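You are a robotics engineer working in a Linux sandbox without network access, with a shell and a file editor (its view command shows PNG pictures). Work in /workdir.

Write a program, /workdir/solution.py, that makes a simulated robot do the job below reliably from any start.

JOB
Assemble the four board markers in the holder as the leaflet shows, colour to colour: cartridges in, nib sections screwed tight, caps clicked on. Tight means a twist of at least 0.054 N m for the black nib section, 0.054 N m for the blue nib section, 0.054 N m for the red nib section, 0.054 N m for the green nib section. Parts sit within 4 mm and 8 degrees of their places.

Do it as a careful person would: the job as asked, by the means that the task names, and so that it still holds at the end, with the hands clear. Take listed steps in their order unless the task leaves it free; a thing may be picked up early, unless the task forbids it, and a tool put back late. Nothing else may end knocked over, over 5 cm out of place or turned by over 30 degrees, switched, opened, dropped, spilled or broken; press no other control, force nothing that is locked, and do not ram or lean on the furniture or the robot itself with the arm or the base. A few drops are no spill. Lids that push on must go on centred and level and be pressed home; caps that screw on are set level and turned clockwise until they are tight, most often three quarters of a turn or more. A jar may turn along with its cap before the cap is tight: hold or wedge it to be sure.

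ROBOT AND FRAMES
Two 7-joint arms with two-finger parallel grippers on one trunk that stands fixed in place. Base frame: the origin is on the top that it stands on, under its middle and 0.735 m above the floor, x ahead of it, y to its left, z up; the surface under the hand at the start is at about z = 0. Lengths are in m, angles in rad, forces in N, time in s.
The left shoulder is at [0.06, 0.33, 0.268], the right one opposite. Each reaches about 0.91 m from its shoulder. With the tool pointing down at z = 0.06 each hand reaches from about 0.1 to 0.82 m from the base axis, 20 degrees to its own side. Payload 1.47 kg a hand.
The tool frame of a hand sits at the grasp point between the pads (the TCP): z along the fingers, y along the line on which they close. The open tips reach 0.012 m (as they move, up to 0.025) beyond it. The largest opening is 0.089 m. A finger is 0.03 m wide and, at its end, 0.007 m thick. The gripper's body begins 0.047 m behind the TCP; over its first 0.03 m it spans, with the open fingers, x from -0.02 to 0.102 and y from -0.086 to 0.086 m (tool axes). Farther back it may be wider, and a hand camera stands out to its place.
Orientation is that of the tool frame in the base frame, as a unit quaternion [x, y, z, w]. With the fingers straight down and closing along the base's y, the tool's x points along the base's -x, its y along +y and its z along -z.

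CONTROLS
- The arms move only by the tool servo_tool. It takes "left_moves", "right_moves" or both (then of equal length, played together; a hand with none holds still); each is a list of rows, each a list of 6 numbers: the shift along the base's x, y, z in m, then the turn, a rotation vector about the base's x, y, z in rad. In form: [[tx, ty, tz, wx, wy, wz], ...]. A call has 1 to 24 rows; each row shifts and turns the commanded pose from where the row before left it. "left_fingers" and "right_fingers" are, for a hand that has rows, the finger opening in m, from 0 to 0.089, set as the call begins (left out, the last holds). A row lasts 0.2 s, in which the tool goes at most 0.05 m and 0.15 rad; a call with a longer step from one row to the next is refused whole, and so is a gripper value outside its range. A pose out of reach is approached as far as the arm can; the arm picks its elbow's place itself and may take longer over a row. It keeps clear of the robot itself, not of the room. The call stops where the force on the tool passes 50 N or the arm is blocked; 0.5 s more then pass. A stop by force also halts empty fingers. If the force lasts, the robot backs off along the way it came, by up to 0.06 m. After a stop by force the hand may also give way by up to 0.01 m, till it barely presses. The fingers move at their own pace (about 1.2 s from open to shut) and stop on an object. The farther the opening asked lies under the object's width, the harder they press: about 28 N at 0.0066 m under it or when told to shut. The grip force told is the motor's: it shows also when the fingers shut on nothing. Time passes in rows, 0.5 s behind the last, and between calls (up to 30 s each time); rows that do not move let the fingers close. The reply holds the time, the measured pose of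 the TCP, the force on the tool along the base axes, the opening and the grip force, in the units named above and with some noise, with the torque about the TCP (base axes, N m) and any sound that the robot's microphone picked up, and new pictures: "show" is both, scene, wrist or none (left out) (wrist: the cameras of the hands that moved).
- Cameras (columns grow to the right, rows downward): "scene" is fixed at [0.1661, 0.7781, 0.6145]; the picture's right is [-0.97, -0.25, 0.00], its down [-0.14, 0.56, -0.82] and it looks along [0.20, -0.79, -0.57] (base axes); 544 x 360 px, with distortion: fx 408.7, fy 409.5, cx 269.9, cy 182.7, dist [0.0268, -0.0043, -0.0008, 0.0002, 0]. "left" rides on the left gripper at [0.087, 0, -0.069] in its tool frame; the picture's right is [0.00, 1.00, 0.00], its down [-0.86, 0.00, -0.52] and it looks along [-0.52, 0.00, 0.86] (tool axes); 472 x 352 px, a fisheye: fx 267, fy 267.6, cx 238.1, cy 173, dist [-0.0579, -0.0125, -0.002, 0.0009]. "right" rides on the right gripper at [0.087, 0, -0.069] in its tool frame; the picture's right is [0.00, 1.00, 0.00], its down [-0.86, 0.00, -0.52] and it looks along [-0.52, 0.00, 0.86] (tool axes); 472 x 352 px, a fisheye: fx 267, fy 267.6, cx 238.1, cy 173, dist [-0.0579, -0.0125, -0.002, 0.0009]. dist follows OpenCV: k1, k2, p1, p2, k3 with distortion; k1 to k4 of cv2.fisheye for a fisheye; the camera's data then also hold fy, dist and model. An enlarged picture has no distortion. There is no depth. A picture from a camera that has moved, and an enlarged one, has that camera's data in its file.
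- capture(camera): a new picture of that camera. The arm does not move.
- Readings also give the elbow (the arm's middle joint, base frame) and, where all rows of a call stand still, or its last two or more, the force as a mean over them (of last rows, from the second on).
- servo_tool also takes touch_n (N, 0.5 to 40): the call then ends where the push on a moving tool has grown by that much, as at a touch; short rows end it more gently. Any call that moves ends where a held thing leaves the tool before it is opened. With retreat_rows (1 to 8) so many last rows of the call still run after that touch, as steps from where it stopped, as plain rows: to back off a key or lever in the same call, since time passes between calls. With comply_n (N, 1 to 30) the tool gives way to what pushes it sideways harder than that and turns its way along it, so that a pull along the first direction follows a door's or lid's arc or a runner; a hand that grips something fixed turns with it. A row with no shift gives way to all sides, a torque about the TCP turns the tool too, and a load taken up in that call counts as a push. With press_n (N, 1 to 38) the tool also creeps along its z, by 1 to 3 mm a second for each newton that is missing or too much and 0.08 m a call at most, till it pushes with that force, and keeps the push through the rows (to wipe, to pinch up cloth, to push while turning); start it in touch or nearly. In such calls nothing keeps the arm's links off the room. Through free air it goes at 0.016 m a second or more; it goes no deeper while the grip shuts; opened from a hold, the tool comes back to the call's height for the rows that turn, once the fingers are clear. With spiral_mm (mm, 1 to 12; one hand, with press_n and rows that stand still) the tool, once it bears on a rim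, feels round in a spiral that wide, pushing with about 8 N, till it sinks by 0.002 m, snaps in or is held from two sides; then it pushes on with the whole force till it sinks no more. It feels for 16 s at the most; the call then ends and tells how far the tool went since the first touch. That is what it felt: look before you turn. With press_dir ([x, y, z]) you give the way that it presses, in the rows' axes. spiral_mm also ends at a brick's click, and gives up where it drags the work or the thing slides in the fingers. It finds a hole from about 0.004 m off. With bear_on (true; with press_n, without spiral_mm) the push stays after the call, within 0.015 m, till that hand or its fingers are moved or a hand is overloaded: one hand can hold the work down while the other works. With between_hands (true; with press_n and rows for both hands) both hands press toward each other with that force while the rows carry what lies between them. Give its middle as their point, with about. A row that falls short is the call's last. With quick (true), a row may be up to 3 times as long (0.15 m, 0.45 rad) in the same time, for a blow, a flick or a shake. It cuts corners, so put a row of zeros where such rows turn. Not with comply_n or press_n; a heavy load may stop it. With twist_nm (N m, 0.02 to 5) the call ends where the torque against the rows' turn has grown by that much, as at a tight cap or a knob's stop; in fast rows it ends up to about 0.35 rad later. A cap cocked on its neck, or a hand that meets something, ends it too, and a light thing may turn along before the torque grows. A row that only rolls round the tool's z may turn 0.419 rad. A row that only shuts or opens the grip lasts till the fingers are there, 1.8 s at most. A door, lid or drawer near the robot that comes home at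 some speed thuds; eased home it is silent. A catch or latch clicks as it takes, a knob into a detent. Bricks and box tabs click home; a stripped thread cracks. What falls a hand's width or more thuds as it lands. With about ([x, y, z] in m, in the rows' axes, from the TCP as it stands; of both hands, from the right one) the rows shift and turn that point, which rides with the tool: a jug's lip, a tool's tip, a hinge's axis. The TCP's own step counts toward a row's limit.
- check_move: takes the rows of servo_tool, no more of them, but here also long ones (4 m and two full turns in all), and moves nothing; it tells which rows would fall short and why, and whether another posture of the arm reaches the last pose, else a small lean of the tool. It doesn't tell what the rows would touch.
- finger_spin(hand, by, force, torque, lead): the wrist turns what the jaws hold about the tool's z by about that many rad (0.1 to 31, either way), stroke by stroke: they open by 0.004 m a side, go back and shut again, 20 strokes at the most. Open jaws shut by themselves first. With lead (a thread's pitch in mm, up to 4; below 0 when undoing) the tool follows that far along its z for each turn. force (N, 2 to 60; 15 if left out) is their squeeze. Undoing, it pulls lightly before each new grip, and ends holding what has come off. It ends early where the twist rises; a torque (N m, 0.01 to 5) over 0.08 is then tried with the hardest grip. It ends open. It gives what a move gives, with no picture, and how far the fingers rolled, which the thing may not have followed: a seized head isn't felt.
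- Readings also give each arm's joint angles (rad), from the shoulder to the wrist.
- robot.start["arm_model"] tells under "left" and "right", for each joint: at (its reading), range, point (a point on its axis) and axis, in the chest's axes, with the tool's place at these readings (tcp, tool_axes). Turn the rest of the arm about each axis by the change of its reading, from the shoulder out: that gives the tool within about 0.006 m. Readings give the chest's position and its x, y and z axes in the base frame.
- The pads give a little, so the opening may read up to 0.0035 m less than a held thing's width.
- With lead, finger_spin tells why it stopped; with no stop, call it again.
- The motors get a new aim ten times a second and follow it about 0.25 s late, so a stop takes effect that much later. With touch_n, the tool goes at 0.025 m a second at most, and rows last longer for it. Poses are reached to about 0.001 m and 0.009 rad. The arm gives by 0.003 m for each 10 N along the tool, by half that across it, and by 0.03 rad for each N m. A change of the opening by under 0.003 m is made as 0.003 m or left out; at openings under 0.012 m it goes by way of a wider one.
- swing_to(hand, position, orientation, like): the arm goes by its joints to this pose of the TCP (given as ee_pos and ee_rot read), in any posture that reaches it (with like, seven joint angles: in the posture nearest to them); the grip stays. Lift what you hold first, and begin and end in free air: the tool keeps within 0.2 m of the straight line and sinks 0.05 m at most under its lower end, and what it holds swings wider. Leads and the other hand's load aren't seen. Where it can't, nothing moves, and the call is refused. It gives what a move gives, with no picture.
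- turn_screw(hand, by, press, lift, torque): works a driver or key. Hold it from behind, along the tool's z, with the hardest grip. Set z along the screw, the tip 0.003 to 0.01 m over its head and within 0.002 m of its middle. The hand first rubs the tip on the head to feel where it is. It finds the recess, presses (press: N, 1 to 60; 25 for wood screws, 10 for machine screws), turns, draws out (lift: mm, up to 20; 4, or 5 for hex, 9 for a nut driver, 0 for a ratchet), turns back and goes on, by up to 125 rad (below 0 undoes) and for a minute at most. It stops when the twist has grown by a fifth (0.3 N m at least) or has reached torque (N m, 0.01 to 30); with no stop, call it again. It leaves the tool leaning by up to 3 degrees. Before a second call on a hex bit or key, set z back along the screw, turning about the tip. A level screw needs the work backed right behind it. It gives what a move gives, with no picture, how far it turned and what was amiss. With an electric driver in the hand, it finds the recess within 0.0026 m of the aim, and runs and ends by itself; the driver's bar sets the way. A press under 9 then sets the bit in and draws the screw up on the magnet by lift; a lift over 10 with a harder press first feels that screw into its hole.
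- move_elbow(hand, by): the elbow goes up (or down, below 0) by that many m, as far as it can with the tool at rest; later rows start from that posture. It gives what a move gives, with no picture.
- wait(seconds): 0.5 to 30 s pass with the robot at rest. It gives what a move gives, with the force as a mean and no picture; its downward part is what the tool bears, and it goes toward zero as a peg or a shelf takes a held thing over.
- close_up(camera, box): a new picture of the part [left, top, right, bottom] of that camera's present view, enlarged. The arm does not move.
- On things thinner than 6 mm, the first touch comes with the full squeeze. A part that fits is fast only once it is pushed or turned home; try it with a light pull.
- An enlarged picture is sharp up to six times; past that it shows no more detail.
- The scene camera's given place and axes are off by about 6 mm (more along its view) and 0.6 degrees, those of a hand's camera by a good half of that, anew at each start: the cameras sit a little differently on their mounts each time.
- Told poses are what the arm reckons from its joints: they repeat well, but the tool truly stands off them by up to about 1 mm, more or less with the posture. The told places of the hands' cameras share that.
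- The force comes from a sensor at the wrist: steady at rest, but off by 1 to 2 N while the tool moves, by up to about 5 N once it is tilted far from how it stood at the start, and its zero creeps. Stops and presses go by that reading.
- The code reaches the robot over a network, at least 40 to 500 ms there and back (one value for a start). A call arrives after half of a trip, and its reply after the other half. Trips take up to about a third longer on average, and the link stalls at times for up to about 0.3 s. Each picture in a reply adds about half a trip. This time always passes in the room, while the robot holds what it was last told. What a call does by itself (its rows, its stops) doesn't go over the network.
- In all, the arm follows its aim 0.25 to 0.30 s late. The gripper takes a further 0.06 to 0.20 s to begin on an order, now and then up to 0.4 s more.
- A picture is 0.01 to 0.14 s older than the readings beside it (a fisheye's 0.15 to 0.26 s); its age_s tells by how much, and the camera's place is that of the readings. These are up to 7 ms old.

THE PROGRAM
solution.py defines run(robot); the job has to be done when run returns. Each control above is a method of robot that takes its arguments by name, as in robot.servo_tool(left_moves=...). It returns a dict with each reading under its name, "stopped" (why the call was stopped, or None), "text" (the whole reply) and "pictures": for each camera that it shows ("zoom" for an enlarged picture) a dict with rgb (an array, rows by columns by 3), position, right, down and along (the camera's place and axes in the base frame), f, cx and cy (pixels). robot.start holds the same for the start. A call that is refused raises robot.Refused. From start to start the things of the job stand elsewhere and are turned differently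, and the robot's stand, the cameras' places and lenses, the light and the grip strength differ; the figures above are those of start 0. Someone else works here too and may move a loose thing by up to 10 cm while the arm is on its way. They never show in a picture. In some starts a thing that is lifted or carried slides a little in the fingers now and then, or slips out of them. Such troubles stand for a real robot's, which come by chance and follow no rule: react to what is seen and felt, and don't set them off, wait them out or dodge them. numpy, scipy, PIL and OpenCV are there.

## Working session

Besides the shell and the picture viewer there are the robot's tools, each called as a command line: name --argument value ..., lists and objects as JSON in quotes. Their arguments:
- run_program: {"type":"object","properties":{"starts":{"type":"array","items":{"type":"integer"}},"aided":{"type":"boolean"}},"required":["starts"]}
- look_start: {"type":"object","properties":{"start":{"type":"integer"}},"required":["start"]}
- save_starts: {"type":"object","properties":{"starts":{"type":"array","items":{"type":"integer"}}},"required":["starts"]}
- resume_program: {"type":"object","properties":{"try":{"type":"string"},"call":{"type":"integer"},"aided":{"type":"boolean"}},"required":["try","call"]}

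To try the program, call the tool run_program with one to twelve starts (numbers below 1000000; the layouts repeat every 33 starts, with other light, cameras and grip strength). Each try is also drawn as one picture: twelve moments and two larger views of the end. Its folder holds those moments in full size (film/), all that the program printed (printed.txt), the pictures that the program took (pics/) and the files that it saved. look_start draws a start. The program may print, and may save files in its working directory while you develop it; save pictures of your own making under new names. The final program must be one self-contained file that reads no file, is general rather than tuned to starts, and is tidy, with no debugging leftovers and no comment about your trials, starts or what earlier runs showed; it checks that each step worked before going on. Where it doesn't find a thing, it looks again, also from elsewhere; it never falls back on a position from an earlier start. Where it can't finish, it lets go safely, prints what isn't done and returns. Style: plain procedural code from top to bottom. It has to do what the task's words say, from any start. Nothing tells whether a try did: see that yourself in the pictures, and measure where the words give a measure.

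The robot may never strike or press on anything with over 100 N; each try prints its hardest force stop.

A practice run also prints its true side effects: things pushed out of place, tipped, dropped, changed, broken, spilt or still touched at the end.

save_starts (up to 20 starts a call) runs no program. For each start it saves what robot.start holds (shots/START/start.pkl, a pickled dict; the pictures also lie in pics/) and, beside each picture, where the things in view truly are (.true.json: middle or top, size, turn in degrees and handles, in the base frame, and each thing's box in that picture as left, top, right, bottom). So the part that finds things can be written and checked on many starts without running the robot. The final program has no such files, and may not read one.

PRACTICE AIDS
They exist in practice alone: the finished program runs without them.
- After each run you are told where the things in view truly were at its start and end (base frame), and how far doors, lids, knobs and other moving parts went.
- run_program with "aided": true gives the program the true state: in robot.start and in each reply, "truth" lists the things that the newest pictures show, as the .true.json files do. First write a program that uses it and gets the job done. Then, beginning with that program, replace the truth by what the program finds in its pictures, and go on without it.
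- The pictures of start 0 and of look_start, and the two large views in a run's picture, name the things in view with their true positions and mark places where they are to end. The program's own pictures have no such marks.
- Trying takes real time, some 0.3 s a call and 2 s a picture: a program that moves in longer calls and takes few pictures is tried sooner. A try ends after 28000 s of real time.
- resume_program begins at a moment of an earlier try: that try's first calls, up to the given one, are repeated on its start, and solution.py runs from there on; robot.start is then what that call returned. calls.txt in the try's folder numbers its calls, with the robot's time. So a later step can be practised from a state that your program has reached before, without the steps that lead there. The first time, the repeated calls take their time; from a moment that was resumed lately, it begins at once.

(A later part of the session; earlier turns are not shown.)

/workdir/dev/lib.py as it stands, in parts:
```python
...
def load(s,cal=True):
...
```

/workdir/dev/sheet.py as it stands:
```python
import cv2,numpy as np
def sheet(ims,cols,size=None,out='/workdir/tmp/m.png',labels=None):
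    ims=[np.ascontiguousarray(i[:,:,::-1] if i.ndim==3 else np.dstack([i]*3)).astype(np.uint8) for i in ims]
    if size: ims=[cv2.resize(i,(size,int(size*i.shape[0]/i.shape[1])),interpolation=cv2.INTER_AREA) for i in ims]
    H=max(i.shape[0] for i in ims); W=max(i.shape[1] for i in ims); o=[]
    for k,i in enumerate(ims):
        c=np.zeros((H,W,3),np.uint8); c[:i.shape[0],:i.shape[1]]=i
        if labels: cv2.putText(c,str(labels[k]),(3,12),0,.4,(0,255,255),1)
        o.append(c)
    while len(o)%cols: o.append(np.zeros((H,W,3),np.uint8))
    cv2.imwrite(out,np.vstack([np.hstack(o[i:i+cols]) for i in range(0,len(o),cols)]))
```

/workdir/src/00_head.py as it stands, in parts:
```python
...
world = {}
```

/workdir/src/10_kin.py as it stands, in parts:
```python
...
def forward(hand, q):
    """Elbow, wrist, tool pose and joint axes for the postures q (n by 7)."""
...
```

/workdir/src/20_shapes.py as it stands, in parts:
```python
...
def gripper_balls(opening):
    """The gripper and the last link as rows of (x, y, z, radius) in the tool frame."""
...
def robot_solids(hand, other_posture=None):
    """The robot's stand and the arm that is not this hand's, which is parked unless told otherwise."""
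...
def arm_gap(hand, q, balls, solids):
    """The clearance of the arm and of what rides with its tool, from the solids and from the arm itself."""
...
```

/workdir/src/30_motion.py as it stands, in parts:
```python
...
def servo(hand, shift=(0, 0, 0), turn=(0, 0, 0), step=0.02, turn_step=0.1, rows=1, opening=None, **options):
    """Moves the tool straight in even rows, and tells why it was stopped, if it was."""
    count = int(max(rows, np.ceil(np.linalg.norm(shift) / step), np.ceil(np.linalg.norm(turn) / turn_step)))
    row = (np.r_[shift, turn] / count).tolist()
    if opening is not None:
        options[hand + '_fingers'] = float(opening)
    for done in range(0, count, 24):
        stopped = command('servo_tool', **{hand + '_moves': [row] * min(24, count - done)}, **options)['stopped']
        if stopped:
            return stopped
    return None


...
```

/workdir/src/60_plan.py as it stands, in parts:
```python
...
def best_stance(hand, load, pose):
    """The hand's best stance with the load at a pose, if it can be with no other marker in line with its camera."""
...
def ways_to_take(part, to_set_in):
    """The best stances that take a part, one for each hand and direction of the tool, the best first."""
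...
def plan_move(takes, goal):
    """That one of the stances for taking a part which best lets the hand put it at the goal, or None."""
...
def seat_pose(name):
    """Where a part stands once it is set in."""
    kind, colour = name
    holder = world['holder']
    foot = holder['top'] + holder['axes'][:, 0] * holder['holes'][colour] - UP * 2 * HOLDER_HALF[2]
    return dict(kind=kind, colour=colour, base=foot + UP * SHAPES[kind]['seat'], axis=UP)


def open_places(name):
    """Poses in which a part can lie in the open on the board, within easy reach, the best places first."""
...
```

```bash
cd /workdir; f(){ awk -v a=$2 -v b=$3 '$1>=a && $1<=b' runs/$1/log.txt | sed 's/servo_tool//; s/np.float64//g' | cut -c1-190; }; f 035_start3 932 951; echo; f 035_start9 1326 1343; grep -c REFUSED runs/035_*/trace.txt; sed -n '1332,1335p' runs/035_start9/calls.txt | cut -c1-400
```

```text
932 1503.5  left 8x(0.7 0.1 142.6)[0. 0. 0.] {} -> (360.5 248.7 204.7) F[1.8, 0.5, -0.7] T0.12 w0.0192 q[0.12, -0.35, 0.35, 2.44, -0.22, 1.27, 2.26]  
933 1505.4 swing_to left {} -> (315.3 111.3 217.6) F[2.1, 0.6, 0.1] T0.15 w0.0192 q[0.73, -0.22, 0.23, 2.31, -0.35, 1.36, 1.73]  
934 1506.7 swing_to left {} -> (308.1 62.3 226.2) F[2.1, 0.8, -0.1] T0.12 w0.0192 q[0.82, -0.14, 0.32, 2.25, -0.52, 1.38, 1.31]  
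935 1508.3 swing_to left {} -> (289.4 4.5 238.6) F[1.8, 0.2, 0.7] T0.1 w0.0192 q[0.92, -0.06, 0.42, 2.18, -0.69, 1.42, 0.88]  
936 1509.6 swing_to left {} -> (292.9 -13.5 241.9) F[1.5, -0.3, 0.1] T0.13 w0.0192 q[0.94, 0.02, 0.46, 2.15, -0.82, 1.47, 0.46]  
937 1511.0 swing_to left {} -> (293.5 -37.2 247.6) F[1.4, -0.8, 0.4] T0.18 w0.0192 q[1.26, 0.09, 0.21, 2.11, -0.94, 1.53, 0.03]  
938 1512.4 swing_to left {} -> (290.6 -63.8 257.0) F[1.3, -0.7, -0.7] T0.16 w0.0192 q[1.44, 0.16, 0.1, 2.07, -1.07, 1.58, -0.39]  
940 1513.7 swing_to left {} -> (333.0 -35.2 243.5) F[1.5, -0.5, 0.2] T0.14 w0.0192 q[1.52, 0.1, -0.15, 2.12, -0.99, 1.42, -0.44]  
941 1514.8 swing_to left {} -> (305.9 -57.0 247.0) F[1.7, -1.3, 0.0] T0.19 w0.0192 q[1.56, 0.12, -0.1, 2.1, -1.0, 1.46, -0.46]  
943 1516.5 swing_to left {} -> (343.9 -40.9 313.9) F[0.7, -1.4, -0.4] T0.22 w0.0192 q[1.54, 0.09, -0.1, 2.09, -1.2, 1.62, -0.9]  
944 1517.5 swing_to left {} -> (296.0 -42.0 294.3) F[0.9, -1.1, -0.3] T0.2 w0.0192 q[1.59, 0.08, -0.04, 2.14, -1.14, 1.66, -0.83]  
946 1518.8 swing_to left {} -> (283.1 -44.3 372.1) F[0.9, -1.3, -0.9] T0.22 w0.0192 q[1.61, 0.03, 0.01, 2.09, -1.25, 1.83, -0.91]  
947 1519.9 swing_to left {} -> (300.2 -47.8 323.1) F[1.1, -1.2, -0.4] T0.24 w0.0192 q[1.57, 0.17, -0.0, 2.04, -1.2, 1.82, -0.89]  
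949 1525.9  left 24x(0.0 0.0 -119.3)[0. 0. 0.] {'touch_n': 3} -> (300.2 -47.7 202.8) F[1.1, -2.0, -0.7] T0.34 w0.0192 q[1.61, 0.39, -0.06, 2.08, -1.15, 1.69, -0.65]  
950 1529.1  left 24x(0.0 0.0 -119.3)[0. 0. 0.] {'touch_n': 3} -> (301.0 -47.1 150.6) F[0.9, -1.5, 0.7] T0.26 w0.0192 q[1.63, 0.52, -0.09, 2.06, -1.14, 1.63, -0.56] stopped in row 12 (left ha
951 1530.4  left 1x(0.0 0.0 0.0)[0. 0. 0.] {'left_fingers': 0.0296} -> (301.0 -47.1 150.5) F[0.8, -1.5, -0.1] T0.24 w0.0296 q[1.63, 0.52, -0.09, 2.06, -1.14, 1.63, -0.56]  ['heard: thud']

1326 1992.7  left 1x(0.8 -0.7 0.0)[-0.  0.  0.] {} -> (251.1 84.4 217.2) F[-0.8, -0.8, -0.2] T0.03 w0.0281 q[0.68, -0.55, 0.2, 2.57, 0.12, 1.12, 0.97]  
1327 1993.8 wait right {'seconds': 0.6} -> (297.0 -329.8 445.1) F[1.4, -0.4, -0.5] T0.03 w0.0395 q[-0.0, -0.7, 0.0, 2.0, 0.0, 1.84, -0.0]  
1329 1994.9  left 1x(0.0 -0.0 1.0)[0. 0. 0.] {} -> (251.2 84.5 218.2) F[-0.8, -0.9, -0.2] T0.03 w0.0281 q[0.68, -0.56, 0.2, 2.57, 0.12, 1.12, 0.97]  
1330 2006.3  right 1x(0.0 0.0 0.0)[0. 0. 0.] {'right_fingers': 0.0376} -> (297.0 -329.8 445.1) F[1.5, -0.5, -0.7] T0.04 w0.0369 q[-0.0, -0.7, 0.0, 2.0, 0.0, 1.84, -0.0]  
1331 2008.0 swing_to left {} -> (355.4 319.6 336.0) F[-0.6, -1.1, -0.3] T0.03 w0.0281 q[-0.11, -0.63, 0.1, 2.29, 0.06, 1.48, 0.48]  
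1332 2009.9 swing_to left {} -> (206.9 515.8 445.2) F[-0.6, -1.1, -0.2] T0.03 w0.0281 q[-0.92, -0.7, 0.01, 2.0, 0.01, 1.84, -0.01]  
1333 2012.3 swing_to right {} -> (416.4 -63.6 378.5) F[1.4, -0.3, -0.8] T0.04 w0.0369 q[0.64, -0.11, 0.0, 1.73, 0.01, 1.51, -0.07]  
1335 2013.6 swing_to right {} -> (369.3 104.4 337.8) F[1.8, -0.3, -0.8] T0.05 w0.0369 q[0.78, 0.12, 0.18, 1.61, -0.03, 1.34, -0.17]  
1336 2014.7 swing_to right {} -> (335.5 190.5 293.5) F[1.7, -0.4, -0.8] T0.06 w0.0369 q[1.02, 0.29, 0.08, 1.52, -0.02, 1.21, -0.15]  
1338 2016.6 swing_to right {} -> (298.3 209.0 341.8) F[1.6, 0.4, -0.2] T0.06 w0.0369 q[1.22, 0.21, -0.02, 1.52, -0.12, 1.2, 0.01]  
1339 2017.7 swing_to right {} -> (279.1 246.4 244.6) F[1.7, -0.3, -0.7] T0.06 w0.0369 q[1.22, 0.39, 0.02, 1.51, -0.11, 1.11, -0.04]  
1341 2019.6 swing_to right {} -> (335.1 263.3 237.8) F[1.6, 0.0, -0.1] T0.08 w0.0369 q[1.03, 0.44, 0.16, 1.5, -0.18, 0.96, -0.28]  
1342 2020.7 swing_to right {} -> (310.3 271.9 252.9) F[1.9, -0.5, -0.7] T0.1 w0.0369 q[0.99, 0.47, 0.21, 1.42, -0.03, 1.06, -0.29]  
runs/035_start0/trace.txt:0
runs/035_start1/trace.txt:4
runs/035_start15/trace.txt:4
runs/035_start16/trace.txt:0
runs/035_start17/trace.txt:0
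runs/035_start18/trace.txt:0
runs/035_start19/trace.txt:4
runs/035_start3/trace.txt:4
runs/035_start4/trace.txt:4
runs/035_start5/trace.txt:0
runs/035_start7/trace.txt:0
runs/035_start9/trace.txt:32
1332 2009.9 s swing_to
1333 2012.3 s swing_to
1334 2013.6 s swing_to
1335 2014.7 s swing_to
```

```bash
cd /workdir; cat >> dev/lib.py <<'E'
import re
def restore(run,call):
    """world as it was at the last saved state up to that call, with the joints at that call"""
    S=pickle.load(open(f'/workdir/runs/{run}/states.pkl','rb')); n=max(k for k in S if k<=call); world.update(pickle.loads(S[n])); world['reading']={}
    for l in open(f'/workdir/runs/{run}/log.txt'):
        w=l.split()
        if int(w[0])<=call:
            world['reading'][w[3]+'_joint angles']=eval(re.search(r' q(\[[^]]*\])',l)[1]); world['reading'][w[3]+'_grip_width']=float(re.search(r' w([\d.]+)',l)[1])
    return n
def say(P):
    l=P['load']; return f"{P['hand'][0]}{np.degrees(np.arctan2(l['axis'][0],-l['axis'][2])):.0f}{'E' if l['axis'][1] else ''}/{(P['opening']-l['width'])*1e3:.0f}{'R' if abs(P['R'][2,1])>.15 else ''}:{l['cost']:.1f}:{P['cost']:.1f}"
E
cat > tmp/r1.py <<'E'
exec(open('/workdir/dev/lib.py').read())
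def gaps(hand,q):
    b=gripper_balls(.03); return [round(float(arm_gap(hand,q[None],b,[s])[0]),3) for s in robot_solids(hand)]
FAR=.3
for run,call,name,put in (('035_start9',1329,('cap','red'),0),('035_start3',932,('nib','green'),1),('035_start4',1266,('cap','red'),0)):
    FAR=.03; restore(run,call); P=plan_move(ways_to_take(world['parts'][name],True),seat_pose(name))
    if put:
        world['parts'].pop(name); P=best_stance(P['hand'],P['load'],seat_pose(name))
    f=forward(P['hand'],P['above']); FAR=.3
    print(run,say(P),P['above'].round(2),'p',f['p'],'z',f['R'][0,:,2],'x',f['R'][0,:,0],'elbow',f['elbow'],'wrist',f['wrist'],gaps(P['hand'],P['above']))
    FAR=.03
    if put:
        world['reading']['left_joint angles']=[1.57, 0.17, -0.0, 2.04, -1.2, 1.82, -0.89]; G=open_places(name); print(len(G),[bool(best_stance('left',P['load'],g)) for g in G])
E
export OMP_NUM_THREADS=1 OPENBLAS_NUM_THREADS=1; python3 tmp/r1.py; grep -h -B2 -A1 "TRAVEL FAILED" runs/035_start{1,15,19}/trace.txt | cut -c1-100;  for s in 1 15 19; do grep -B1 -m1 REFUSED runs/035_start$s/trace.txt | cut -c1-100; done
```

```text
035_start9 l-75/16R:3.9:17.7 [ 2.77  1.18 -2.5   2.74 -2.76 -1.19 -1.79] p [[0.1821 0.2651 0.2099]] z [ 0.2929  0.2317 -0.9276] x [0.0947 0.9584 0.2693] elbow [[-0.1664  0.2083  0.4181]] wrist [[0.1819 0.2117 0.4627]] [0.008, 0.003, 0.008, 0.008, 0.008, 0.008, 0.008, 0.008, 0.008, 0.008, 0.008]
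035_start3 l-75/16:2.8:5.0 [ 1.6   0.22 -0.    2.04 -1.18  1.62 -0.83] p [[ 0.2795 -0.095   0.2691]] z [ 0.933   0.25   -0.2588] x [-0.25   -0.067  -0.9659] elbow [[0.0563 0.2136 0.5419]] wrist [[ 0.0473 -0.0992  0.3826]] [0.102, 0.102, 0.102, 0.045, 0.102, 0.102, 0.046, 0.07, 0.017, 0.102, 0.102]
32 [True, True, True, True, True, True, True, True, True, True, True, True, True, True, True, True, True, True, True, True, True, True, True, True, True, True, True, True, False, True, True, True]
035_start4 l-45/16:2.5:10.4 [-0.36 -1.    1.03  2.62  0.25  1.87  2.29] p [[0.157  0.2643 0.2047]] z [-0.4296  0.5792 -0.6928] x [-0.4127  0.5565  0.7211] elbow [[-0.1405  0.2061  0.4498]] wrist [[0.1966 0.1153 0.4121]] [0.024, 0.013, 0.024, 0.024, 0.024, 0.024, 0.024, 0.024, 0.024, 0.024, 0.024]
170   REFUSED swing_to it found no way there; nothing moved
173   REFUSED swing_to it found no way there; nothing moved
173   TRAVEL FAILED
181  confirm green cap True 0.76->0.86 (170.4 -93.9 11.2) 
--
940   REFUSED swing_to it found no way there; nothing moved
941   REFUSED swing_to it found no way there; nothing moved
941   TRAVEL FAILED
941  TAKE blocked
--
174   REFUSED swing_to it found no way there; nothing moved
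177   REFUSED swing_to it found no way there; nothing moved
177   TRAVEL FAILED
187  confirm green nib True 0.66->0.79 (87.6 535.4 9.9) err(-0.4 -0.6 0.9) tilt98
163  confirm green nib True 0.83->0.92 (348.5 312.6 16.9) err(-0.5 -0.4 -0.1) tilt98
164   REFUSED swing_to it found no way there; nothing moved
929  take left b-135 open+16 roll-0.0 grip3.3 cost8.9
934   REFUSED swing_to it found no way there; nothing moved
169  confirm black nib True 0.69->0.74 (222.9 290.8 18.5) err(-0.1 0.8 1.5) tilt98
172   REFUSED swing_to it found no way there; nothing moved
```

```bash
cd /workdir; ls; wc -l src/*
```

```text
dev
pics
runs
shots
solution.py
src
start0
tmp
   20 src/00_head.py
  126 src/10_kin.py
  210 src/20_shapes.py
  136 src/30_motion.py
   69 src/40_look.py
  216 src/45_fit.py
  140 src/50_find.py
  124 src/55_search.py
  156 src/60_plan.py
  205 src/70_handle.py
  159 src/80_top.py
   51 src/90_job.py
 1612 total
```

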